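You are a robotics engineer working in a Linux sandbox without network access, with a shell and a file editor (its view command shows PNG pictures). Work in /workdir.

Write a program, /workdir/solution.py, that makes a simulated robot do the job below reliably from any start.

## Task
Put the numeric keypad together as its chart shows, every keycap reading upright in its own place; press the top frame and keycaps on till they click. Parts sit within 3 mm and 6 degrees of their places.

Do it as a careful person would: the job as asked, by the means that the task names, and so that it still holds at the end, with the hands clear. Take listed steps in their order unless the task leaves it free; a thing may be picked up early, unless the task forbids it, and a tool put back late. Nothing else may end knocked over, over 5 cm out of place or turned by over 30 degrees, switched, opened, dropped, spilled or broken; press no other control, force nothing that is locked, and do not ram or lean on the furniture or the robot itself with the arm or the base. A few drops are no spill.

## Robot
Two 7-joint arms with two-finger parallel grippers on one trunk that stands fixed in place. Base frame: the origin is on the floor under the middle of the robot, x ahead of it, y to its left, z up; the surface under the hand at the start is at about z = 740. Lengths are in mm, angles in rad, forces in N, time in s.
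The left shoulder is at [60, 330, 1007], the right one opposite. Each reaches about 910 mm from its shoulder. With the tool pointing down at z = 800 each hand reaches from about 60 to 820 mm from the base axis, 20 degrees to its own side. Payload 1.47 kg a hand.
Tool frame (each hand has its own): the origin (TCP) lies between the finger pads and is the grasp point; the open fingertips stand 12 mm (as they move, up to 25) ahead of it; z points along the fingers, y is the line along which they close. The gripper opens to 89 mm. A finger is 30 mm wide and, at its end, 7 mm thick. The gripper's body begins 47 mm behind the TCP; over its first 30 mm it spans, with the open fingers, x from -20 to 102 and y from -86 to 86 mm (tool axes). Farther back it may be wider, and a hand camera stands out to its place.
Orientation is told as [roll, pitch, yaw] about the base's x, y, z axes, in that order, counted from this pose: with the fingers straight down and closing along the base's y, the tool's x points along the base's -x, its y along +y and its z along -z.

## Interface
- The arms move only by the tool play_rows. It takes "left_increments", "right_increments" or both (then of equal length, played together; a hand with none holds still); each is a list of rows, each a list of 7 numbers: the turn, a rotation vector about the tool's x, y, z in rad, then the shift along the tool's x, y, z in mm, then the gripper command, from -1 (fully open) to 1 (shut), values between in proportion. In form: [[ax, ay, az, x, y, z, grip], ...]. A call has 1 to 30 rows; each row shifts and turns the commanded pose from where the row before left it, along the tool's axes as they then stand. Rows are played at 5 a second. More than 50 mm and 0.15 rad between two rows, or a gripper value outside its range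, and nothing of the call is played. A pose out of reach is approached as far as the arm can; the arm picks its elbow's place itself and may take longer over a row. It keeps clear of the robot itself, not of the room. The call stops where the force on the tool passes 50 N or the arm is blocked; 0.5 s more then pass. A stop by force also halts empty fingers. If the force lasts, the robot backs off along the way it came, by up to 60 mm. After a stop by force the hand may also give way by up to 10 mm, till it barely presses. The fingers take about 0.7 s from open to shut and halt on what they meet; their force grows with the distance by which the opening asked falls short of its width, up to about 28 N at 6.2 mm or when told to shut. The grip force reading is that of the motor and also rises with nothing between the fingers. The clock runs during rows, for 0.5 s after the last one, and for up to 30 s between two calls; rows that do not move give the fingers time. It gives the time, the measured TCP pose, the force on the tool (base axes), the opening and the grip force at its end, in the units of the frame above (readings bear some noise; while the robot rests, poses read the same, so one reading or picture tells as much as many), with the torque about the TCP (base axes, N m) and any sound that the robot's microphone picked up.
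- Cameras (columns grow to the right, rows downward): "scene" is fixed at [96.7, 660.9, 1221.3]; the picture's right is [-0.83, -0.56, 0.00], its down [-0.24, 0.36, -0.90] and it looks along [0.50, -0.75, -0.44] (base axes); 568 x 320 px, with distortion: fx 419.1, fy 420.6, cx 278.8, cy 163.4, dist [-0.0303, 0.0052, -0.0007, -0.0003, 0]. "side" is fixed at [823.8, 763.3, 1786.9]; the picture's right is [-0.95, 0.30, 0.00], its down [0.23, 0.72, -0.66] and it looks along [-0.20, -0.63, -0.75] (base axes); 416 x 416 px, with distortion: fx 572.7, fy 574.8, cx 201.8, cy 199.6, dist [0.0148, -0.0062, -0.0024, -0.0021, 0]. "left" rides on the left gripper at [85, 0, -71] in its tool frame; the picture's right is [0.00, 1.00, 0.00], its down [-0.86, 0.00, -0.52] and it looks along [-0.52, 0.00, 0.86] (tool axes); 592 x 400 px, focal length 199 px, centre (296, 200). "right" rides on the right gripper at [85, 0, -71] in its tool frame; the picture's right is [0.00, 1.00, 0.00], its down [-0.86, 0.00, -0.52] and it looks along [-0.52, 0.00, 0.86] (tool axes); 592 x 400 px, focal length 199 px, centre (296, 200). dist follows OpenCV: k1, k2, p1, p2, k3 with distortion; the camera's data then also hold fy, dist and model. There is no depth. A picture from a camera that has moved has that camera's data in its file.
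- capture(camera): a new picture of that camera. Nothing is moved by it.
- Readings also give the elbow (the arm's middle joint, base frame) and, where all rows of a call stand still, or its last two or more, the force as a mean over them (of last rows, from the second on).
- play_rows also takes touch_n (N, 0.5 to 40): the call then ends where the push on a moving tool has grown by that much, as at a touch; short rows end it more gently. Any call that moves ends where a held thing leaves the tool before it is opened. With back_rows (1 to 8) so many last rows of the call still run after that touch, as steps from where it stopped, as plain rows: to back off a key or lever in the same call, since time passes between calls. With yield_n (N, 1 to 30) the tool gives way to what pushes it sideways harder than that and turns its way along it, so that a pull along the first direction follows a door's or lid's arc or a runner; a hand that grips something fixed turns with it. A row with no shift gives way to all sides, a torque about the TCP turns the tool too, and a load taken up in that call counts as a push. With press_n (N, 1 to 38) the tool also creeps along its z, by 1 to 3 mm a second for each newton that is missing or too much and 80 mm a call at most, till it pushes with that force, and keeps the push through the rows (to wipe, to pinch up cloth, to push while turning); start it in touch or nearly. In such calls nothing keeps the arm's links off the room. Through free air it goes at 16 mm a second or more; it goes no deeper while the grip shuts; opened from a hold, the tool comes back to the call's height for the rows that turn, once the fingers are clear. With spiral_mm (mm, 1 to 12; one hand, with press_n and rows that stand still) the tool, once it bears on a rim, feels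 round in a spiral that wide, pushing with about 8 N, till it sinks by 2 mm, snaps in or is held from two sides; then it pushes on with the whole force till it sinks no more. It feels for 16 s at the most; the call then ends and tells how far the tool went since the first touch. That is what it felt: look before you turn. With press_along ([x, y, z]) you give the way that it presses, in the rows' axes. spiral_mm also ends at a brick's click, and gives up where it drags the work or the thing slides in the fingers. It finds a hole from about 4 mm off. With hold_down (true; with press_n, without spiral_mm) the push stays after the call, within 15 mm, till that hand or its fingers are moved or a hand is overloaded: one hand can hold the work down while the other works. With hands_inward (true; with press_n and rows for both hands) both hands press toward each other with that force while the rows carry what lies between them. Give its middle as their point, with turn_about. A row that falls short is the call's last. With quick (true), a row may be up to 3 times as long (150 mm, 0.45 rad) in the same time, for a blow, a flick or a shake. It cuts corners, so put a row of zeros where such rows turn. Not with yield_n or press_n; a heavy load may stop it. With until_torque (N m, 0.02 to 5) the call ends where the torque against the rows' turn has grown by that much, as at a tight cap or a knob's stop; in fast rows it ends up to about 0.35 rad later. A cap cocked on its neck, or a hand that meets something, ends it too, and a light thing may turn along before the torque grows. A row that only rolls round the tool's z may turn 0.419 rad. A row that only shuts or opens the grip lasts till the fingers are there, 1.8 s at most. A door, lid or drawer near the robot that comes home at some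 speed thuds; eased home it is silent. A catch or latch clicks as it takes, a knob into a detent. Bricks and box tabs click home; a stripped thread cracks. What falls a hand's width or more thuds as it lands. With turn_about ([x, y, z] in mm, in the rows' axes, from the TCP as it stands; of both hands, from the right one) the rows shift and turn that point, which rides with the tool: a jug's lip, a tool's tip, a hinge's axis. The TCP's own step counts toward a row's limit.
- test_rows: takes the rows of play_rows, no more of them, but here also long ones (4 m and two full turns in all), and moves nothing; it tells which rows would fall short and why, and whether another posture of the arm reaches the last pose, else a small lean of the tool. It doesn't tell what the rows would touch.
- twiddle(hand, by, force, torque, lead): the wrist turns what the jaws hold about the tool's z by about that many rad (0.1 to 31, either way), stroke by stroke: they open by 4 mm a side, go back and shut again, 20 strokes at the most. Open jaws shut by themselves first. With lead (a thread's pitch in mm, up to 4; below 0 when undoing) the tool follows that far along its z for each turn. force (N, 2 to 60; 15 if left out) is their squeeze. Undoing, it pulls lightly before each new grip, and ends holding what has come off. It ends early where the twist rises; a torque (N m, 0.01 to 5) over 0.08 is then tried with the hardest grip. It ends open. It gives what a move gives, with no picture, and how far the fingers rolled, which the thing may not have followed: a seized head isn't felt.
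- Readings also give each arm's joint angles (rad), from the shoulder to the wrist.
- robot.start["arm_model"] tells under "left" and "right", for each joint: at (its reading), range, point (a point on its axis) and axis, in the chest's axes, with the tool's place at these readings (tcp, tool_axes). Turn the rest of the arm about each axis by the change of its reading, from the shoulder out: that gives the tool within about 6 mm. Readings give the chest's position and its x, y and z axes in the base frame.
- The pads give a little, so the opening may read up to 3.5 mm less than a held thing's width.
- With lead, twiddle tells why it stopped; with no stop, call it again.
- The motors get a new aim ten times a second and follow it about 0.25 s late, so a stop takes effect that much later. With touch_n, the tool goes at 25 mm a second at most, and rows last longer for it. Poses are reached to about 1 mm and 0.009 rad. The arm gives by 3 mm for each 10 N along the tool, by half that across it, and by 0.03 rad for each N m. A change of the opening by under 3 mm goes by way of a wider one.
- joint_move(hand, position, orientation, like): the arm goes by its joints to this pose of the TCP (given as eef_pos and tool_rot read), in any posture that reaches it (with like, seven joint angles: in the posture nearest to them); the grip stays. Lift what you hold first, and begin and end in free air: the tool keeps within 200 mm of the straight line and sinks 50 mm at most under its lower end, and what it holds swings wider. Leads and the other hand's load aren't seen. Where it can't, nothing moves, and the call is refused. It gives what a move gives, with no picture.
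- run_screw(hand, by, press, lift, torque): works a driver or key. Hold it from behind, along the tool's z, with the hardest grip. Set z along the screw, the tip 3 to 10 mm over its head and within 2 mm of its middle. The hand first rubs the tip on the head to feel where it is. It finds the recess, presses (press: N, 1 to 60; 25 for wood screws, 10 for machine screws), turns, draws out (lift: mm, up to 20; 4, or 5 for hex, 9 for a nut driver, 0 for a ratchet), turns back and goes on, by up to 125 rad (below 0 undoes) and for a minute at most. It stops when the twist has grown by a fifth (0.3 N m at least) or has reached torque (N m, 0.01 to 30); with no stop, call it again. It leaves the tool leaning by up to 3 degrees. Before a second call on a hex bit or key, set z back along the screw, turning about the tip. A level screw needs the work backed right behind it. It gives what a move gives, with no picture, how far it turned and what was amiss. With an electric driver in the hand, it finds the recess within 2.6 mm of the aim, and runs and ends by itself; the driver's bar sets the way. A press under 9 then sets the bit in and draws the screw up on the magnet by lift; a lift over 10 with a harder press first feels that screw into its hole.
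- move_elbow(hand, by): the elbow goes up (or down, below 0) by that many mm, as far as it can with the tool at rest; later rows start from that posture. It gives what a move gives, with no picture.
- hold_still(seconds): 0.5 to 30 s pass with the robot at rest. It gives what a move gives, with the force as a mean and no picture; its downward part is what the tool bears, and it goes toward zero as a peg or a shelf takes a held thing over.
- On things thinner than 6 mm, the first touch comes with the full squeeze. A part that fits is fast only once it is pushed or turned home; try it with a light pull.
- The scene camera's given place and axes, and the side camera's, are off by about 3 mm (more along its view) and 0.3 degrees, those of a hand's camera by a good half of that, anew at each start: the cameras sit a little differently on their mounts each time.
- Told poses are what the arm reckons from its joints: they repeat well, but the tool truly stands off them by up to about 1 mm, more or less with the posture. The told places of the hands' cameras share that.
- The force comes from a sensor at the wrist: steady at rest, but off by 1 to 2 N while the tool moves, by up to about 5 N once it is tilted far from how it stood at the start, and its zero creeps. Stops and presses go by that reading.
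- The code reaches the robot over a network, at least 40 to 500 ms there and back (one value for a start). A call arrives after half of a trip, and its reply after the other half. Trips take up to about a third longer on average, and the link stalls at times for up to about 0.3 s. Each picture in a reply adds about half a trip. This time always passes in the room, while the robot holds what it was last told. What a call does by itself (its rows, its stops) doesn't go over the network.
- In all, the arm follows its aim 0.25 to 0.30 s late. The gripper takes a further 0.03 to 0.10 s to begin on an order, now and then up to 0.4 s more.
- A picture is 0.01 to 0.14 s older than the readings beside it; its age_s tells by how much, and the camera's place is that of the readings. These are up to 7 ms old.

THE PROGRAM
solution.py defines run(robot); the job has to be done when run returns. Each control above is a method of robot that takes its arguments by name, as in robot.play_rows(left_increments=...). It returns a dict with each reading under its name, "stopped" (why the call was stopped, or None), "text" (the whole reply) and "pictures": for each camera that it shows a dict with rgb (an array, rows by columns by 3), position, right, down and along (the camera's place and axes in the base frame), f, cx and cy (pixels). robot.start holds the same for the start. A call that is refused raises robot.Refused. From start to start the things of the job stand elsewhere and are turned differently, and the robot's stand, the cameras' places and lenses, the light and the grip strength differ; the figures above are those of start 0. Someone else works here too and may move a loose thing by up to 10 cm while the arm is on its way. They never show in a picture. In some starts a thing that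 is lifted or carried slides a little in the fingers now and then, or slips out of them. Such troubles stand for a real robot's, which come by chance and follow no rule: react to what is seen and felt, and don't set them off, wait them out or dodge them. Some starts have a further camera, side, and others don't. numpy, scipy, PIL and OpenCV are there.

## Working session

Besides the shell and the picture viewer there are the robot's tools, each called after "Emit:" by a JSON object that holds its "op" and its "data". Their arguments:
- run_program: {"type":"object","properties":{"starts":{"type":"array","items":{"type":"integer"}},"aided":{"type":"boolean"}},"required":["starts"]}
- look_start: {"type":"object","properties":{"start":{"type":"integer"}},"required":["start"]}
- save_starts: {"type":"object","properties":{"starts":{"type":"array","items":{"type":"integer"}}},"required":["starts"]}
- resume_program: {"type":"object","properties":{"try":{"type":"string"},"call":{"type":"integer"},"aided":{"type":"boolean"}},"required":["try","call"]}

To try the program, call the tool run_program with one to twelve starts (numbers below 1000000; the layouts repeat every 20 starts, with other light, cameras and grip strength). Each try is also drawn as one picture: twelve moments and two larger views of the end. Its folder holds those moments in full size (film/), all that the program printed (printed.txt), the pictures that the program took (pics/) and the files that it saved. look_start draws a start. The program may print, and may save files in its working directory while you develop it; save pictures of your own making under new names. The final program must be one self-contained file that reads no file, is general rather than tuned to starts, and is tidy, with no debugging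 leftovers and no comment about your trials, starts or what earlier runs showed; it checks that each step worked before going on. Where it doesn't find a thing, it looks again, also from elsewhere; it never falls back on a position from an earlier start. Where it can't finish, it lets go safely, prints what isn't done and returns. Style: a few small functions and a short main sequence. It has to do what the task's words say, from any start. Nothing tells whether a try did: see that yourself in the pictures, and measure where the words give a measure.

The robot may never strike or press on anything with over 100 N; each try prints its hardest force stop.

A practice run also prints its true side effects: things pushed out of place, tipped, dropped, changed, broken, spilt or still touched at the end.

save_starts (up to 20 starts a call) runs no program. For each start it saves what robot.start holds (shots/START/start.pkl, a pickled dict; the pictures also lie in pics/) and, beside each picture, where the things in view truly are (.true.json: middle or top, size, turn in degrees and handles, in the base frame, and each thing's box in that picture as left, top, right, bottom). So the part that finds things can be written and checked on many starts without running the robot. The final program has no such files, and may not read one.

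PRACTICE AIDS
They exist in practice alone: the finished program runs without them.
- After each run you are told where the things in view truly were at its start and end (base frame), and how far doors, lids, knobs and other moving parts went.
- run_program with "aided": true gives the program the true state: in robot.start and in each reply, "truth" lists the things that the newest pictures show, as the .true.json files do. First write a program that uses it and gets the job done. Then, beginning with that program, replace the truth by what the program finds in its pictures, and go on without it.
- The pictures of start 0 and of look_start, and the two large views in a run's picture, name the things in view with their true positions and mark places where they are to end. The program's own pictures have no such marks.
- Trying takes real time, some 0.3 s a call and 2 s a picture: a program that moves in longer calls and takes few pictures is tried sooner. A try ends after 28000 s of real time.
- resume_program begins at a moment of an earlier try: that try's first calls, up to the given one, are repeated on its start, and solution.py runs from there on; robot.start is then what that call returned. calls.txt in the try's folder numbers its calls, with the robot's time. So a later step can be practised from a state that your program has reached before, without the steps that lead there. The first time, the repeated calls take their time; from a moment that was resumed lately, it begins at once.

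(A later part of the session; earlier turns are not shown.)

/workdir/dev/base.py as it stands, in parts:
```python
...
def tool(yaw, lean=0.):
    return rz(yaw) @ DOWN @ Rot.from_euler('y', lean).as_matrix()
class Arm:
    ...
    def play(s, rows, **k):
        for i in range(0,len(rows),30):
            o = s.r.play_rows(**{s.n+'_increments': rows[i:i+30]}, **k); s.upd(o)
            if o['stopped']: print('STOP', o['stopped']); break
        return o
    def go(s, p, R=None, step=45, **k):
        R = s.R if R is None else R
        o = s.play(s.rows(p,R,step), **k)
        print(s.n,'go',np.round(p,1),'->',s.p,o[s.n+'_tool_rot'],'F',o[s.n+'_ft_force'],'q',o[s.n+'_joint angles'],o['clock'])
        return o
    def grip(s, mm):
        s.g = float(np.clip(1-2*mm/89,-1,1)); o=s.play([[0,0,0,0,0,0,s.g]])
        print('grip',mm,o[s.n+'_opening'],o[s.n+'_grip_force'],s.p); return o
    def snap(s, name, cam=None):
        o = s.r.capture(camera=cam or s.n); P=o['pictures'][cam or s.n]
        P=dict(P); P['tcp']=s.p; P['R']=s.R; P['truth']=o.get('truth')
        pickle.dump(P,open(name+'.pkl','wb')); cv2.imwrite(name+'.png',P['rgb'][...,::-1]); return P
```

Emit:
{"op": "run_program", "data": {"starts": [0], "aided": true}}

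```text
start 0: the program ran to its end; ended at 33 s after 24 calls; force stops 0; side effects: none; picture: runs/002_start0/film.png
truly, at the start (base frame, mm): keypad case middle [572.0, -60.0, 749.0], turned -90.0 degrees; switch board middle [554.0, -229.0, 746.0], turned -114.0 degrees; top frame middle [659.0, -402.0, 750.0], turned 108.0 degrees; seven keycap middle [478.0, 57.0, 746.0], turned -103.0 degrees; eight keycap middle [677.0, 76.0, 746.0], turned -29.0 degrees; nine keycap middle [505.0, 244.0, 746.0], turned 69.0 degrees; four keycap middle [546.0, 148.0, 746.0], turned -2.0 degrees; five keycap middle [614.0, 185.0, 746.0], turned -23.0 degrees; six keycap middle [717.0, 7.0, 746.0], turned -80.0 degrees; one keycap middle [549.0, 76.0, 746.0], turned -32.0 degrees; two keycap middle [571.0, 35.0, 746.0], turned -84.0 degrees; three keycap middle [399.0, 190.0, 746.0], turned -178.0 degrees; zero keycap middle [663.0, 143.0, 746.0], turned -79.0 degrees; plus keycap middle [445.0, -28.0, 746.0], turned 2.0 degrees; equals keycap middle [747.0, 163.0, 746.0], turned -53.0 degrees; enter keycap middle [690.0, -161.0, 746.0], turned -153.0 degrees
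truly, at the end (base frame, mm): keypad case middle [572.0, -60.0, 749.0], turned -90.0 degrees; switch board middle [554.0, -229.0, 746.0], turned -114.0 degrees; top frame middle [659.0, -402.0, 750.0], turned 108.0 degrees; seven keycap middle [478.0, 57.0, 746.0], turned -103.0 degrees; eight keycap middle [677.0, 76.0, 746.0], turned -29.0 degrees; nine keycap middle [505.0, 244.0, 746.0], turned 69.0 degrees; four keycap middle [546.0, 148.0, 746.0], turned -2.0 degrees; five keycap middle [614.0, 185.0, 746.0], turned -23.0 degrees; six keycap middle [717.0, 7.0, 746.0], turned -80.0 degrees; one keycap middle [549.0, 76.0, 746.0], turned -32.0 degrees; two keycap middle [571.0, 35.0, 746.0], turned -84.0 degrees; three keycap middle [399.0, 190.0, 746.0], turned -178.0 degrees; zero keycap middle [663.0, 143.0, 746.0], turned -79.0 degrees; plus keycap middle [445.0, -28.0, 746.0], turned 2.0 degrees; equals keycap middle [747.0, 163.0, 746.0], turned -53.0 degrees; enter keycap middle [690.0, -161.0, 746.0], turned -153.0 degrees
oints allow a turn about the tool's z of: [0.698, -6.283]
chest position: [-0.0, 0.0, 1007.0]
chest axes: [[1.0, 0.0, 0.0001], [0.0, 1.0, -0.0001], [-0.0001, 0.0001, 1.0]]
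dict_keys(['stopped', 'text', 'clock', 'left_eef_pos', 'left_tool_rot', 'left_ft_force', 'left_torque', 'left_opening', 'left_grip_force', 'left_joint angles', 'left_elbow', 'right_eef_pos', 'right_tool_rot', 'right_ft_force', 'right_torque', 'right_opening', 'right_grip_force', 'right_joint angles', 'right_elbow', "left joints allow a turn about the tool's z of", 'chest position', 'chest axes', 'truth', 'pictures']) dict_keys([])
right go [640 -60 960] -> [639.7 -59.8 961.6] [0.0, 0.002, 0.0] F [0.0, 0.4, 0.2] q [0.6, 0.632, -0.257, 1.19, 0.154, 1.339, -2.786] 6.4
right go [760 -60 960] -> [760.  -60.5 961.4] [-0.003, -0.497, 0.003] F [0.7, -0.3, 0.7] q [0.653, 0.714, -0.36, 1.262, 0.047, 0.738, -2.742] 8.2
right go [600 -60 960] -> [600.7 -60.6 955.7] [0.005, -0.007, 0.002] F [0.0, 0.1, 0.1] q [0.684, 0.478, -0.29, 1.454, 0.141, 1.223, -2.766] 10.8
right go [620 -60 800] -> [620.5 -59.4 801.2] [0.0, 0.0, -0.005] F [0.1, 0.8, 0.6] q [0.644, 0.717, -0.251, 1.529, 0.206, 0.923, -2.808] 12.3
right go [680 -60 850] -> [653.2 -60.4 827.8] [0.0, 0.281, -0.003] F [0.4, 0.5, -0.1] q [0.436, 1.171, -0.164, 0.593, 0.248, 1.648, -2.8] 14.0
right go [ 660 -229  830] -> [ 655.7 -154.7  829.4] [-0.004, 0.402, 0.0] F [-0.1, 0.2, -0.2] q [0.274, 1.281, -0.145, 0.386, 0.223, 1.871, -2.913] 16.5
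right go [ 580 -229  790] -> [ 580.  -228.8  790.7] [0.007, 0.0, -0.003] F [0.3, 0.2, -0.1] q [0.415, 0.457, -0.237, 1.993, 0.169, 0.71, -3.065] 19.4
right go [ 660 -402  800] -> [ 660.5 -401.6  800.7] [-0.005, -0.003, 0.002] F [-0.2, 0.2, 0.1] q [-0.442, 0.681, 0.398, 1.628, -0.325, 0.894, -3.063] 22.1
right go [ 760 -402  840] -> [ 710.8 -401.5  819.8] [-0.002, 0.257, -0.002] F [0.2, 0.1, 0.2] q [-0.281, 1.321, 0.873, 0.464, -0.822, 1.768, -3.07] 24.1
right go [600  50 850] -> [598.7  50.9 850.2] [-0.005, 0.0, 0.002] F [0.4, 1.5, 0.1] q [0.023, 1.087, 1.1, 1.196, -0.939, 1.37, -2.11] 27.4
right go [610  56 780] -> [611.7  53.4 779.6] [0.007, 0.0, 0.0] F [0.1, 0.5, -0.2] q [0.047, 1.215, 1.054, 1.162, -1.014, 1.274, -2.11] 29.3
right go [660  56 790] -> [627.5  55.4 783.2] [0.002, 0.175, 0.0] F [0.1, 0.0, 0.1] q [0.356, 1.412, 1.021, 0.469, -0.887, 1.604, -2.391] 30.8
right go [660  56 900] -> [657.   54.6 900.3] [0.002, -0.005, 0.003] F [-0.9, 0.7, 0.5] q [0.421, 1.253, 0.93, 0.375, -0.873, 1.648, -2.426] 32.8
```

```bash
cd /workdir/runs/002_start0; ls . pics film; cat calls.txt | cut -c1-200; head -c 9000 printed.txt | cut -c1-400; cat > /workdir/dev/mont.py <<'E'
import sys,cv2,numpy as np
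def mont(ims,cols,out,scale=1):
    ims=[cv2.resize(i,None,fx=scale,fy=scale,interpolation=cv2.INTER_CUBIC if scale>1 else cv2.INTER_AREA) for i in ims]
    ims=[i if i.ndim==3 else cv2.cvtColor(i,cv2.COLOR_GRAY2BGR) for i in ims]
    h=max(i.shape[0] for i in ims);w=max(i.shape[1] for i in ims)
    M=np.zeros((h*((len(ims)+cols-1)//cols),w*cols,3),np.uint8)
    for k,i in enumerate(ims): M[k//cols*h:k//cols*h+i.shape[0],k%cols*w:k%cols*w+i.shape[1]]=i
    cv2.imwrite(out,M)
if __name__=='__main__':
    mont([cv2.imread(f) for f in sys.argv[3:]],int(sys.argv[1]),'/tmp/m.png',float(sys.argv[2]))
E
python3 /workdir/dev/mont.py 2 1.6 chart.png case1.png case2.png board1.png frame1.png keys1.png
```

```text
.:
a0.pkl
a0.png
board1.pkl
board1.png
board2.pkl
board2.png
calls.txt
case1.pkl
case1.png
case2.pkl
case2.png
chart.pkl
chart.png
film
film.png
frame1.pkl
frame1.png
frame2.pkl
frame2.png
keys1.pkl
keys1.png
keys2.pkl
keys2.png
pics
printed.txt
solution.py

film:
00_0s.png
01_6s.png
02_6s.png
03_12s.png
04_12s.png
05_19s.png
06_19s.png
07_27s.png
08_27s.png
09_33s.png
10_33s.png
11_33s.png

pics:
000_left.json
000_left.png
000_right.json
000_right.png
000_scene.json
000_scene.png
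000_side.json
000_side.png
004_right.json
004_right.png
006_right.json
006_right.png
010_right.json
010_right.png
012_right.json
012_right.png
014_right.json
014_right.png
017_right.json
017_right.png
019_right.json
019_right.png
021_right.json
021_right.png
025_right.json
025_right.png
027_right.json
027_right.png
1 3.5 s play_rows
2 6.4 s play_rows
3 6.6 s capture
4 8.2 s play_rows
5 8.4 s capture
6 10.8 s play_rows
7 12.3 s play_rows
8 12.4 s capture
9 14.0 s play_rows
10 14.2 s capture
11 16.5 s play_rows
12 16.7 s capture
13 19.4 s play_rows
14 19.6 s capture
15 22.1 s play_rows
16 22.3 s capture
17 24.1 s play_rows
18 24.2 s capture
19 27.4 s play_rows
20 29.3 s play_rows
21 29.5 s capture
22 30.8 s play_rows
23 31.0 s capture
24 32.8 s play_rows
['Refused', 'start']
[{'name': 'keypad case', 'centre': [572.0, -60.0, 749.0], 'size': [104.0, 164.0, 18.0], 'yaw': -90.0, 'tilt': 0, 'foot_top_z': [740.0, 758.0]}, {'name': 'switch board', 'centre': [554.0, -229.0, 746.0], 'size': [92.0, 144.0, 13.0], 'yaw': -114.0, 'tilt': 0, 'foot_top_z': [740.0, 753.0]}, {'name': 'top frame', 'centre': [659.0, -402.0, 750.0], 'size': [104.0, 164.0, 20.0], 'yaw': 108.0, 'tilt': 0, 
left go [ 450  420 1050] -> [ 450.9  418.5 1049.9] [0.0, 0.0, 0.0] F [-0.2, 0.5, -0.3] q [-2.026, 0.646, 2.131, 2.046, -0.538, 1.491, -2.883] 3.5
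clock: 3.5
left_eef_pos: [450.9, 418.5, 1049.9]
left_tool_rot: [0.0, 0.0, 0.0]
left_ft_force: [-0.2, 0.5, -0.3]
left_torque: [-0.07, -0.03, 0.0]
left_opening: 88.7
left_grip_force: 0.1
left_joint angles: [-2.026, 0.646, 2.131, 2.046, -0.538, 1.491, -2.883]
left_elbow: [32.0, 487.8, 1258.1]
right_eef_pos: [377.3, -103.9, 1065.3]
right_tool_rot: [-0.002, 0.0, 0.0]
right_ft_force: [-0.1, 0.3, 0.2]
right_torque: [-0.04, 0.0, -0.01]
right_opening: 88.7
right_grip_force: 0.1
right_joint angles: [0.848, -0.309, -0.194, 2.066, -0.059, 1.379, -2.468]
right_elbow: [41.0, -367.1, 1301.9]
left joints allow a turn about the tool's z of: [0.698, -6.283]
chest position: [-0.0, 0.0, 1007.0]
chest axes: [[1.0, 0.0, 0.0001], [0.0, 1.0, -0.0001], [-0.0001, 0.0001, 1.0]]
dict_keys(['stopped', 'text', 'clock', 'left_eef_pos', 'left_tool_rot', 'left_ft_force', 'left_torque', 'left_opening', 'left_grip_force', 'left_joint angles', 'left_elbow', 'right_eef_pos', 'right_tool_rot', 'right_ft_force', 'right_torque', 'right_opening', 'right_grip_force', 'right_joint angles', 'right_elbow', "left joints allow a turn about the tool's z of", 'chest position', 'chest axes', '
right go [640 -60 960] -> [639.7 -59.8 961.6] [0.0, 0.002, 0.0] F [0.0, 0.4, 0.2] q [0.6, 0.632, -0.257, 1.19, 0.154, 1.339, -2.786] 6.4
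right go [760 -60 960] -> [760.  -60.5 961.4] [-0.003, -0.497, 0.003] F [0.7, -0.3, 0.7] q [0.653, 0.714, -0.36, 1.262, 0.047, 0.738, -2.742] 8.2
right go [600 -60 960] -> [600.7 -60.6 955.7] [0.005, -0.007, 0.002] F [0.0, 0.1, 0.1] q [0.684, 0.478, -0.29, 1.454, 0.141, 1.223, -2.766] 10.8
right go [620 -60 800] -> [620.5 -59.4 801.2] [0.0, 0.0, -0.005] F [0.1, 0.8, 0.6] q [0.644, 0.717, -0.251, 1.529, 0.206, 0.923, -2.808] 12.3
right go [680 -60 850] -> [653.2 -60.4 827.8] [0.0, 0.281, -0.003] F [0.4, 0.5, -0.1] q [0.436, 1.171, -0.164, 0.593, 0.248, 1.648, -2.8] 14.0
right go [ 660 -229  830] -> [ 655.7 -154.7  829.4] [-0.004, 0.402, 0.0] F [-0.1, 0.2, -0.2] q [0.274, 1.281, -0.145, 0.386, 0.223, 1.871, -2.913] 16.5
right go [ 580 -229  790] -> [ 580.  -228.8  790.7] [0.007, 0.0, -0.003] F [0.3, 0.2, -0.1] q [0.415, 0.457, -0.237, 1.993, 0.169, 0.71, -3.065] 19.4
right go [ 660 -402  800] -> [ 660.5 -401.6  800.7] [-0.005, -0.003, 0.002] F [-0.2, 0.2, 0.1] q [-0.442, 0.681, 0.398, 1.628, -0.325, 0.894, -3.063] 22.1
right go [ 760 -402  840] -> [ 710.8 -401.5  819.8] [-0.002, 0.257, -0.002] F [0.2, 0.1, 0.2] q [-0.281, 1.321, 0.873, 0.464, -0.822, 1.768, -3.07] 24.1
right go [600  50 850] -> [598.7  50.9 850.2] [-0.005, 0.0, 0.002] F [0.4, 1.5, 0.1] q [0.023, 1.087, 1.1, 1.196, -0.939, 1.37, -2.11] 27.4
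right go [610  56 780] -> [611.7  53.4 779.6] [0.007, 0.0, 0.0] F [0.1, 0.5, -0.2] q [0.047, 1.215, 1.054, 1.162, -1.014, 1.274, -2.11] 29.3
right go [660  56 790] -> [627.5  55.4 783.2] [0.002, 0.175, 0.0] F [0.1, 0.0, 0.1] q [0.356, 1.412, 1.021, 0.469, -0.887, 1.604, -2.391] 30.8
right go [660  56 900] -> [657.   54.6 900.3] [0.002, -0.005, 0.003] F [-0.9, 0.7, 0.5] q [0.421, 1.253, 0.93, 0.375, -0.873, 1.648, -2.426] 32.8
```

View /tmp/m.png

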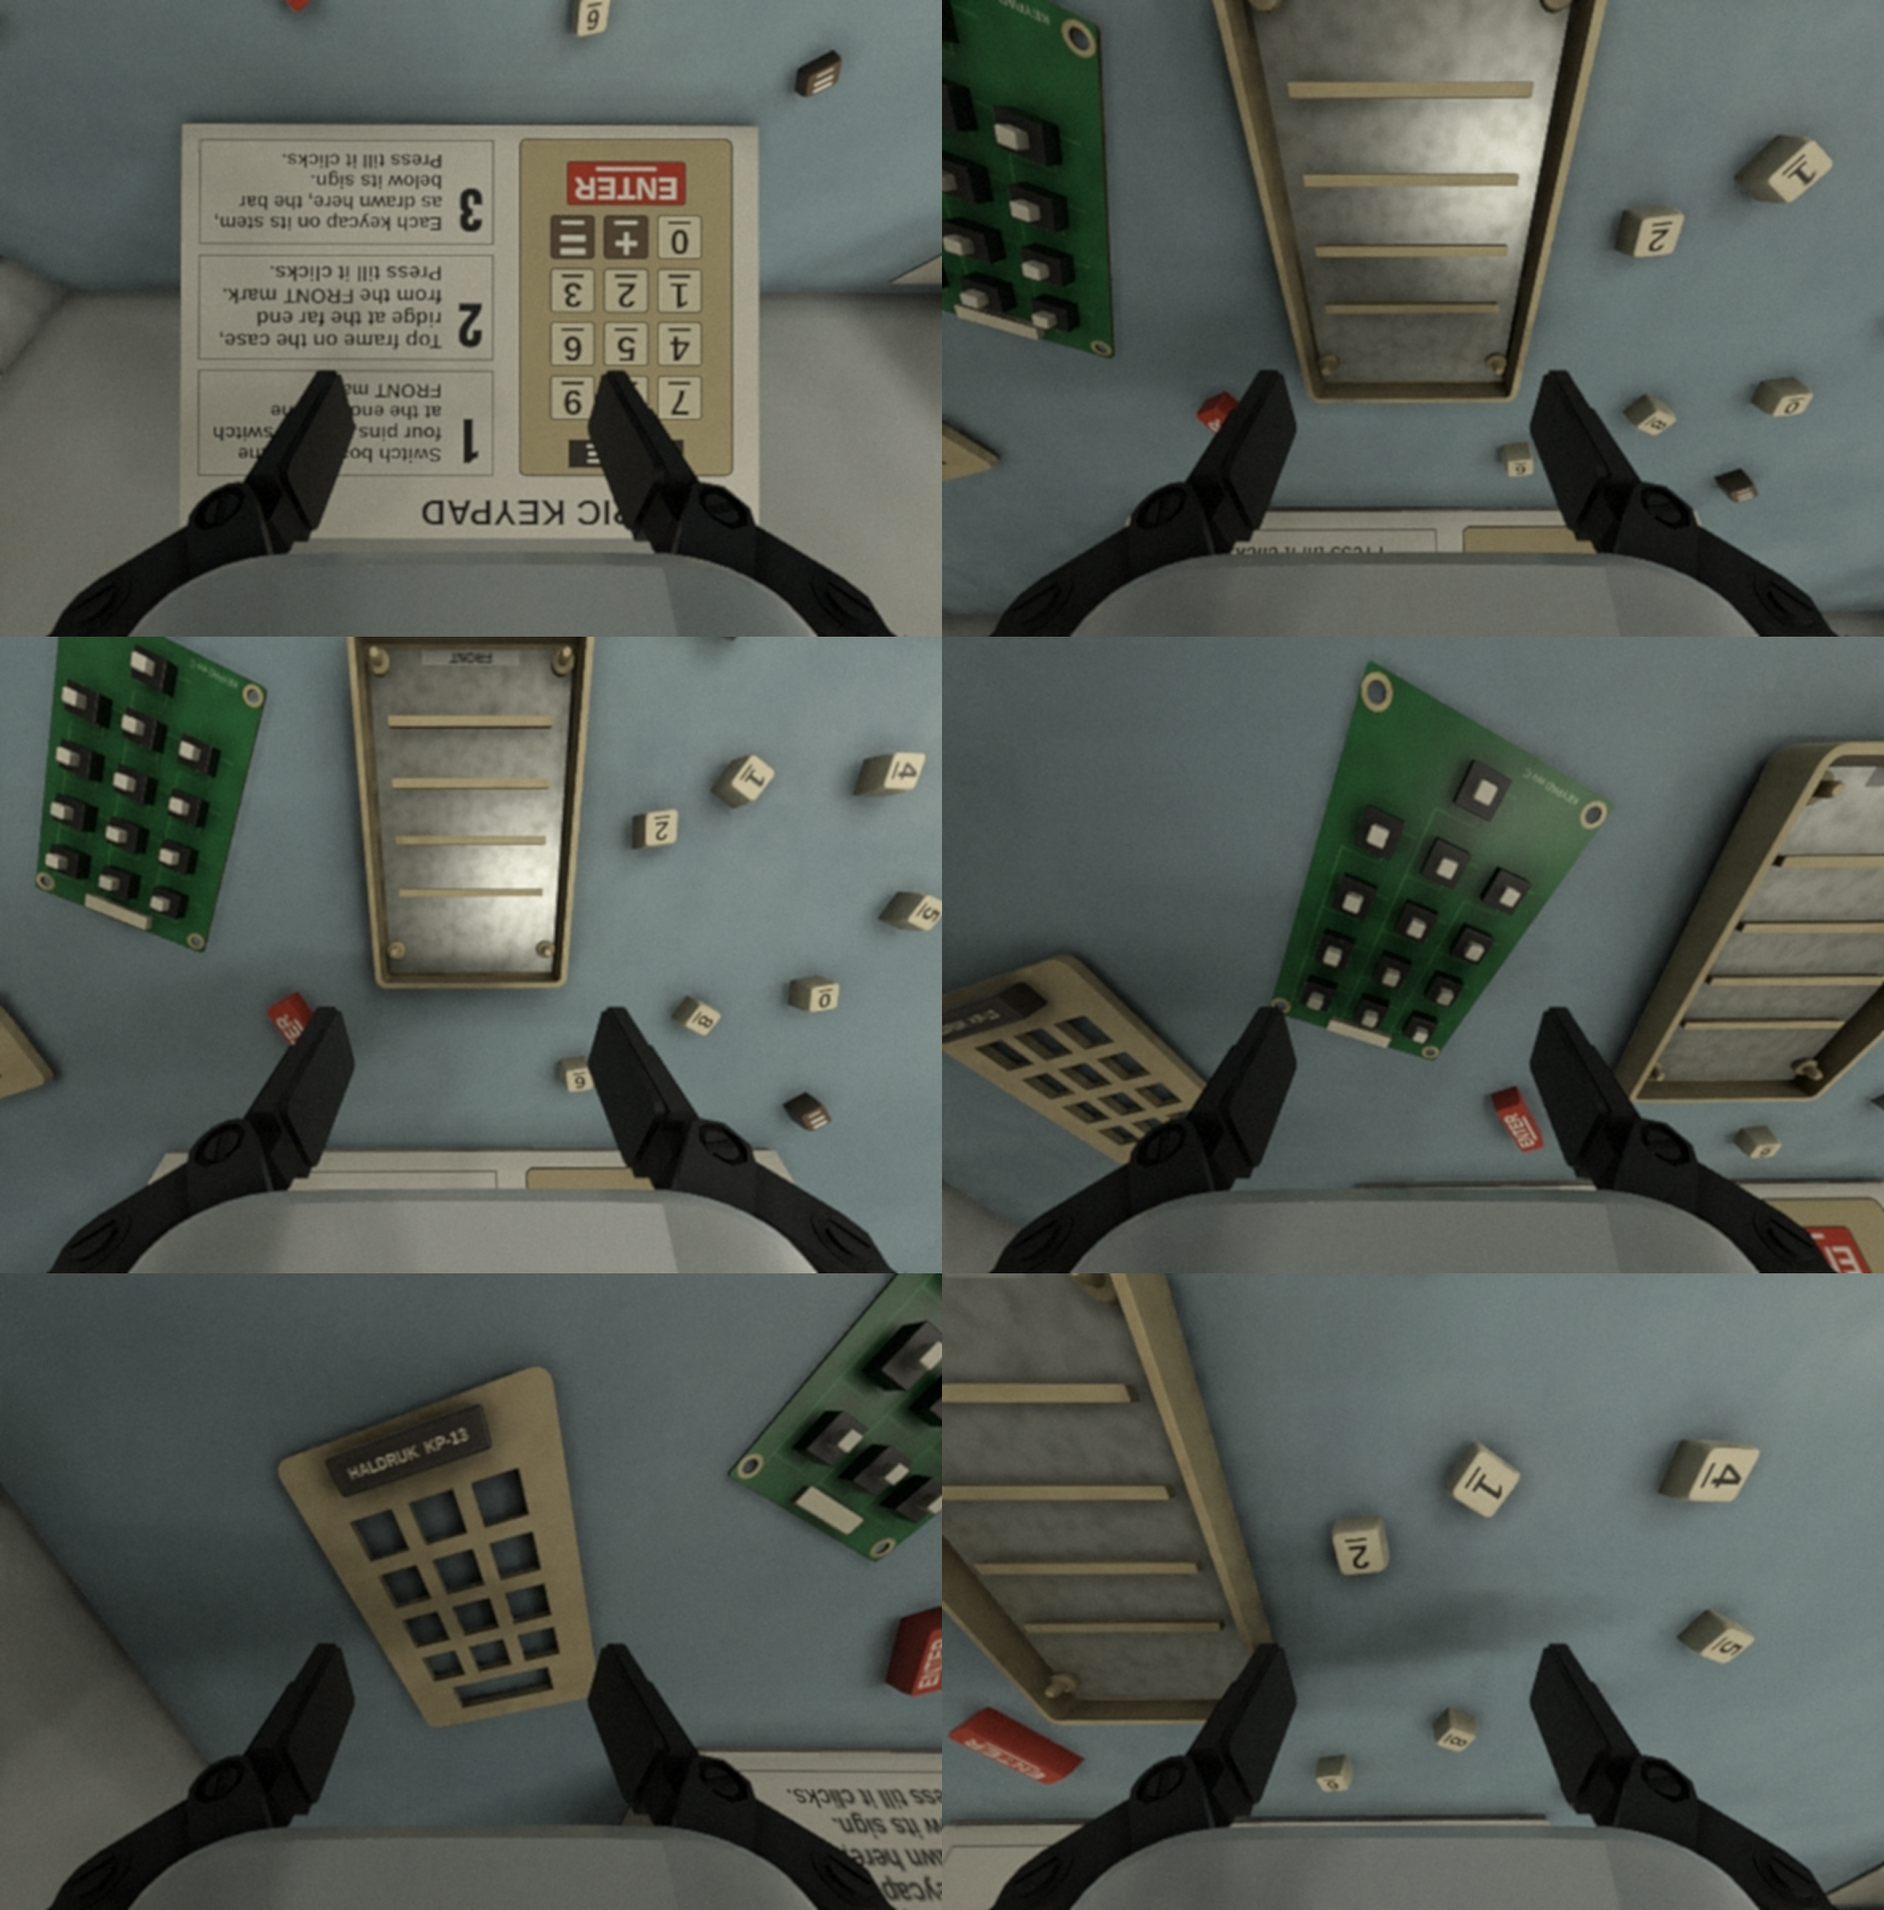

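```bash
cd /workdir; cat > dev/vis.py <<'E'
import pickle,cv2,numpy as np,json
from mont import mont
def project(P,X):
    d=np.asarray(X,float)-P['position']; z=d@P['along']
    return np.stack([P['cx']+P['f']*(d@P['right'])/z, P['cy']+P['f']*(d@P['down'])/z],-1)
def rect(P,c,yaw,z,w,h,res,off=-.5):
    xs=(np.arange(int(w*res))+.5)/res-w/2; ys=h/2-(np.arange(int(h*res))+.5)/res
    X,Y=np.meshgrid(xs,ys); co,si=np.cos(yaw),np.sin(yaw)
    W=np.stack([c[0]+co*X-si*Y,c[1]+si*X+co*Y,np.full_like(X,z)],-1)
    uv=(project(P,W)+off).astype(np.float32)
    return cv2.remap(np.ascontiguousarray(P['rgb'][...,::-1]),uv[...,0],uv[...,1],cv2.INTER_CUBIC)
def grid(im,w,h,res,step=10):
    im=im.copy(); o=im.copy()
    for x in range(-200,201,step):
        u=int((x+w/2)*res); v=int((h/2-x)*res)
        cv2.line(o,(u,0),(u,9999),(0,255,255),1); cv2.line(o,(0,v),(9999,v),(0,255,255),1)
        cv2.putText(im,str(x),(u-8,10),0,.35,(255,255,255));cv2.putText(im,str(x),(0,v+3),0,.35,(255,255,255))
    return cv2.addWeighted(im,.8,o,.2,0)
def load(f):
    if f.endswith('.pkl'): return pickle.load(open(f,'rb'))
    P={k:(np.array(v) if isinstance(v,list) else v) for k,v in json.load(open(f[:-4]+'.json')).items()}
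    P['rgb']=cv2.imread(f)[...,::-1].copy(); return P
E
cat dev/base.py > solution.py; cat >> solution.py <<'E'
import time
def run(robot):
    t0=time.time()
    T={t['name']:t for t in robot.start['truth']}
    L,R=Arm(robot,'left'),Arm(robot,'right')
    L.go([450,420,1050],tool(0))
    def over(c,yaw,z,back=40):
        return [c[0]+back*np.cos(yaw),c[1]+back*np.sin(yaw),z]
    for nm,c in (('case',(399,-261)),('board',(565,-413)),('frame',(561,-640))):
        for k,yaw in enumerate((0,-1.5,-3.0,-4.5)):
            o=R.go(over(c,yaw,795,50),tool(yaw)); R.play([[0,0,0,0,0,0,-1]]); R.snap(f'{nm}{k}')
            print(o["right joints allow a turn about the tool's z of"], time.time()-t0)
        R.go(over(c,0,830,0),tool(-2.3))
    R.go([400,-450,900],tool(0))
    for mm in (60,40,25,18,10,0):
        R.grip(mm); R.snap(f'g{mm}')
    R.go([400,-100,900],tool(0))
    L.go([400,100,930],tool(-1.57))
    L.go([400,-20,900],tool(-1.57,-.9)); L.snap('fing_a')
    R.go([400,-100,900],tool(-1.57)); L.snap('fing_b')
    R.grip(18); L.snap('fing_c')
    R.grip(89); L.snap('fing_d')
    print(time.time()-t0)
E
```

```text
(no output)
```

Emit:
{"op": "run_program", "data": {"starts": [14], "aided": true}}

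```text
start 14: the program ran to its end; ended at 117 s after 63 calls; force stops 0; side effects: none; picture: runs/003_start14/film.png
truly, at the start (base frame, mm): keypad case middle [399.0, -261.0, 749.0], turned 79.0 degrees; switch board middle [565.0, -413.0, 746.0], turned -71.0 degrees; top frame middle [561.0, -640.0, 750.0], turned -45.0 degrees; seven keycap middle [526.0, 53.0, 746.0], turned 134.0 degrees; eight keycap middle [675.0, -123.0, 746.0], turned 108.0 degrees; nine keycap middle [681.0, -362.0, 746.0], turned 129.0 degrees; four keycap middle [405.0, -159.0, 746.0], turned 174.0 degrees; five keycap middle [465.0, 108.0, 746.0], turned -52.0 degrees; six keycap middle [625.0, -145.0, 746.0], turned 52.0 degrees; one keycap middle [540.0, -95.0, 746.0], turned 52.0 degrees; two keycap middle [672.0, -258.0, 746.0], turned 90.0 degrees; three keycap middle [492.0, -70.0, 746.0], turned -46.0 degrees; zero keycap middle [714.0, 95.0, 746.0], turned -69.0 degrees; plus keycap middle [694.0, -64.0, 746.0], turned 179.0 degrees; equals keycap middle [555.0, -182.0, 746.0], turned -160.0 degrees; enter keycap middle [568.0, -284.0, 746.0], turned 57.0 degrees
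truly, at the end (base frame, mm): keypad case middle [399.0, -261.0, 749.0], turned 79.0 degrees; switch board middle [565.0, -413.0, 746.0], turned -71.0 degrees; top frame middle [561.0, -640.0, 750.0], turned -45.0 degrees; seven keycap middle [526.0, 53.0, 746.0], turned 134.0 degrees; eight keycap middle [675.0, -123.0, 746.0], turned 108.0 degrees; nine keycap middle [681.0, -362.0, 746.0], turned 129.0 degrees; four keycap middle [405.0, -159.0, 746.0], turned 174.0 degrees; five keycap middle [465.0, 108.0, 746.0], turned -52.0 degrees; six keycap middle [625.0, -145.0, 746.0], turned 52.0 degrees; one keycap middle [540.0, -95.0, 746.0], turned 52.0 degrees; two keycap middle [672.0, -258.0, 746.0], turned 90.0 degrees; three keycap middle [492.0, -70.0, 746.0], turned -46.0 degrees; zero keycap middle [714.0, 95.0, 746.0], turned -69.0 degrees; plus keycap middle [694.0, -64.0, 746.0], turned 179.0 degrees; equals keycap middle [555.0, -182.0, 746.0], turned -160.0 degrees; enter keycap middle [568.0, -284.0, 746.0], turned 57.0 degrees
, 0.005, -3.007] F [0.0, -0.1, 0.0] q [-0.155, 0.262, -0.037, 2.267, 0.014, 0.607, -0.337] 42.3
[4.014, -3.491] 21.523104190826416
right go [ 554.5 -364.1  795. ] -> [ 554.1 -364.3  794.6] [-0.002, -0.004, 1.785] F [0.6, -0.1, -0.2] q [0.148, 0.353, -0.223, 2.138, 0.131, 0.661, 1.192] 47.6
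[2.443, -5.061] 24.084237575531006
right go [ 565. -413.  830.] -> [ 565.8 -413.4  829.5] [0.0, -0.005, -2.304] F [0.1, -0.1, 0.0] q [-0.239, 0.325, 0.082, 2.046, -0.042, 0.775, -0.969] 53.9
right go [ 611. -640.  795.] -> [ 610.2 -642.7  794.4] [0.011, -0.003, -0.002] F [0.0, 0.5, -0.6] q [-1.307, 1.517, 1.599, 1.381, -1.511, 1.604, -3.065] 58.4
[6.109, 0.0] 29.294306755065918
right go [ 564.5 -689.9  795. ] -> [ 564.6 -689.6  794. ] [0.004, -0.004, -1.504] F [0.0, 0.0, -0.1] q [-1.459, 1.48, 1.562, 1.466, -1.484, 1.567, -1.632] 63.6
[4.712, -1.396] 31.779866218566895
right go [ 511.5 -647.1  795. ] -> [ 511.2 -647.3  795.3] [0.007, -0.001, -3.002] F [0.2, -0.5, 0.1] q [-1.66, 1.452, 1.573, 1.792, -1.461, 1.546, -0.007] 68.6
[4.363, -2.967] 34.89653015136719
right go [ 550.5 -591.1  795. ] -> [ 550.9 -591.1  795. ] [0.002, 0.0, 1.777] F [0.1, 0.1, 0.1] q [-1.522, 1.405, 1.534, 1.772, -1.415, 1.504, 1.606] 73.7
[1.396, -4.538] 37.61851787567139
right go [ 561. -640.  830.] -> [ 560.9 -640.3  830.7] [0.0, 0.003, -2.297] F [0.0, 0.0, 0.0] q [-1.485, 1.442, 1.63, 1.599, -1.436, 1.623, -0.724] 80.2
right go [ 400 -450  900] -> [ 400.1 -450.   900.1] [-0.003, -0.002, -0.003] F [0.2, -0.3, 0.1] q [-1.82, 1.562, 1.993, 2.405, -1.248, 1.843, -2.508] 84.7
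grip 60 60.0 0.0 [ 399.9 -450.   900. ]
grip 40 40.0 0.0 [ 399.9 -450.   900. ]
grip 25 24.8 0.0 [ 399.9 -450.   900. ]
grip 18 18.0 0.0 [ 399.9 -450.   900. ]
grip 10 10.0 0.1 [ 399.9 -450.   900. ]
grip 0 0.0 22.8 [ 399.9 -450.   900. ]
right go [ 400 -100  900] -> [400.  -99.8 900.4] [-0.004, 0.002, -0.001] F [0.3, 0.2, -0.2] q [-0.871, 1.218, 1.847, 2.258, -1.127, 1.555, -1.709] 100.8
left go [400 100 930] -> [400.2 109.9 933.5] [-0.007, 0.0, -1.523] F [0.1, 0.1, 0.2] q [2.747, -2.018, -0.777, 2.175, -1.545, 2.456, -3.058] 105.1
left go [400 -20 900] -> [399.1 104.9 932.7] [-0.003, -0.021, -1.524] F [-0.2, 0.1, 0.1] q [2.733, -2.018, -0.791, 2.189, -1.545, 2.424, -3.06] 107.1
right go [ 400 -100  900] -> [ 399.9 -100.3  899.6] [-0.002, 0.002, -1.569] F [0.0, 0.1, 0.1] q [-0.958, 0.965, 1.798, 2.285, -0.965, 1.333, -0.248] 111.1
grip 18 18.0 0.1 [ 400.  -100.1  899.8]
grip 89 88.8 0.2 [ 400.  -100.1  899.8]
59.01933932304382
```

```bash
cd /workdir/runs/003*; cut -c1-220 printed.txt
```

```text
left go [ 450  420 1050] -> [ 450.9  419.9 1050.2] [-0.002, 0.0, 0.0] F [0.2, 0.0, 0.0] q [0.834, -0.454, -0.867, 2.063, -0.344, 1.395, -3.06] 2.4
right go [ 449. -261.  795.] -> [ 448.2 -261.   795.3] [-0.002, 0.005, 0.004] F [0.0, 0.0, -0.1] q [2.039, -0.274, -1.899, 2.496, -0.464, 0.611, -2.627] 4.5
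[5.934, -0.873] 3.0802712440490723
right go [ 402.5 -310.9  795. ] -> [ 402.7 -310.6  794.9] [0.002, 0.002, -1.508] F [0.1, 0.0, 0.0] q [1.946, 0.227, -1.827, 2.686, 0.431, 0.555, -1.894] 9.7
[5.585, -1.222] 5.774055480957031
right go [ 349.5 -268.1  795. ] -> [ 349.6 -268.   794.5] [0.003, 0.002, -3.002] F [0.1, -0.1, 0.0] q [2.173, 0.668, -1.801, 2.786, 0.974, 0.812, -0.621] 14.8
[3.84, -2.967] 8.452107906341553
right go [ 388.5 -212.1  795. ] -> [ 388.  -212.4  794.8] [0.005, 0.002, 1.782] F [-0.2, -0.2, 0.1] q [2.0, 0.92, -1.602, 2.576, 1.155, 1.051, 0.887] 19.8
[2.269, -4.538] 11.072089910507202
right go [ 399. -261.  830.] -> [ 398.5 -261.3  830.2] [-0.005, 0.004, -2.3] F [0.1, 0.2, 0.0] q [2.114, 0.496, -1.874, 2.627, 0.693, 0.805, -1.162] 26.1
right go [ 615. -413.  795.] -> [ 615.7 -413.1  795.5] [-0.003, 0.0, -0.003] F [-0.1, 0.0, 0.0] q [-0.555, 0.576, 0.456, 1.84, -0.344, 0.805, -3.06] 31.3
[6.283, -0.349] 16.23199701309204
right go [ 568.5 -462.9  795. ] -> [ 568.2 -462.9  794.5] [-0.003, 0.0, -1.498] F [0.3, -0.3, 0.0] q [-0.433, 0.433, 0.185, 2.009, -0.119, 0.712, -1.817] 37.3
[5.585, -1.745] 18.93014144897461
right go [ 515.5 -420.1  795. ] -> [ 515.8 -419.5  795. ] [0.004, 0.005, -3.007] F [0.0, -0.1, 0.0] q [-0.155, 0.262, -0.037, 2.267, 0.014, 0.607, -0.337] 42.3
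[4.014, -3.491] 21.523104190826416
right go [ 554.5 -364.1  795. ] -> [ 554.1 -364.3  794.6] [-0.002, -0.004, 1.785] F [0.6, -0.1, -0.2] q [0.148, 0.353, -0.223, 2.138, 0.131, 0.661, 1.192] 47.6
[2.443, -5.061] 24.084237575531006
right go [ 565. -413.  830.] -> [ 565.8 -413.4  829.5] [0.0, -0.005, -2.304] F [0.1, -0.1, 0.0] q [-0.239, 0.325, 0.082, 2.046, -0.042, 0.775, -0.969] 53.9
right go [ 611. -640.  795.] -> [ 610.2 -642.7  794.4] [0.011, -0.003, -0.002] F [0.0, 0.5, -0.6] q [-1.307, 1.517, 1.599, 1.381, -1.511, 1.604, -3.065] 58.4
[6.109, 0.0] 29.294306755065918
right go [ 564.5 -689.9  795. ] -> [ 564.6 -689.6  794. ] [0.004, -0.004, -1.504] F [0.0, 0.0, -0.1] q [-1.459, 1.48, 1.562, 1.466, -1.484, 1.567, -1.632] 63.6
[4.712, -1.396] 31.779866218566895
right go [ 511.5 -647.1  795. ] -> [ 511.2 -647.3  795.3] [0.007, -0.001, -3.002] F [0.2, -0.5, 0.1] q [-1.66, 1.452, 1.573, 1.792, -1.461, 1.546, -0.007] 68.6
[4.363, -2.967] 34.89653015136719
right go [ 550.5 -591.1  795. ] -> [ 550.9 -591.1  795. ] [0.002, 0.0, 1.777] F [0.1, 0.1, 0.1] q [-1.522, 1.405, 1.534, 1.772, -1.415, 1.504, 1.606] 73.7
[1.396, -4.538] 37.61851787567139
right go [ 561. -640.  830.] -> [ 560.9 -640.3  830.7] [0.0, 0.003, -2.297] F [0.0, 0.0, 0.0] q [-1.485, 1.442, 1.63, 1.599, -1.436, 1.623, -0.724] 80.2
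right go [ 400 -450  900] -> [ 400.1 -450.   900.1] [-0.003, -0.002, -0.003] F [0.2, -0.3, 0.1] q [-1.82, 1.562, 1.993, 2.405, -1.248, 1.843, -2.508] 84.7
grip 60 60.0 0.0 [ 399.9 -450.   900. ]
grip 40 40.0 0.0 [ 399.9 -450.   900. ]
grip 25 24.8 0.0 [ 399.9 -450.   900. ]
grip 18 18.0 0.0 [ 399.9 -450.   900. ]
grip 10 10.0 0.1 [ 399.9 -450.   900. ]
grip 0 0.0 22.8 [ 399.9 -450.   900. ]
right go [ 400 -100  900] -> [400.  -99.8 900.4] [-0.004, 0.002, -0.001] F [0.3, 0.2, -0.2] q [-0.871, 1.218, 1.847, 2.258, -1.127, 1.555, -1.709] 100.8
left go [400 100 930] -> [400.2 109.9 933.5] [-0.007, 0.0, -1.523] F [0.1, 0.1, 0.2] q [2.747, -2.018, -0.777, 2.175, -1.545, 2.456, -3.058] 105.1
left go [400 -20 900] -> [399.1 104.9 932.7] [-0.003, -0.021, -1.524] F [-0.2, 0.1, 0.1] q [2.733, -2.018, -0.791, 2.189, -1.545, 2.424, -3.06] 107.1
right go [ 400 -100  900] -> [ 399.9 -100.3  899.6] [-0.002, 0.002, -1.569] F [0.0, 0.1, 0.1] q [-0.958, 0.965, 1.798, 2.285, -0.965, 1.333, -0.248] 111.1
grip 18 18.0 0.1 [ 400.  -100.1  899.8]
grip 89 88.8 0.2 [ 400.  -100.1  899.8]
59.01933932304382
```

```bash
cd /workdir/dev; cat > t1.py <<'E'
from vis import *
d='../runs/003_start14/'
for nm,c,yaw,zs in (('case',(399,-261),79,[758]),('board',(565,-413),-71,[741.6,753]),('frame',(561,-640),-45,[748,760])):
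    ims=[]
    for z in zs:
      for k in range(4):
        P=load(d+f'{nm}{k}.pkl'); ims.append(grid(cv2.convertScaleAbs(rect(P,c,np.radians(yaw),z,120,180,4),alpha=1.5),120,180,4))
    mont(ims,4,f'/tmp/{nm}.png')
E
python3 t1.py; cd ../runs/003*; python3 /workdir/dev/mont.py 3 1 g60.png g25.png g18.png g0.png fing_a.png fing_b.png fing_c.png fing_d.png frame1.png
```

```text
(no output)
```

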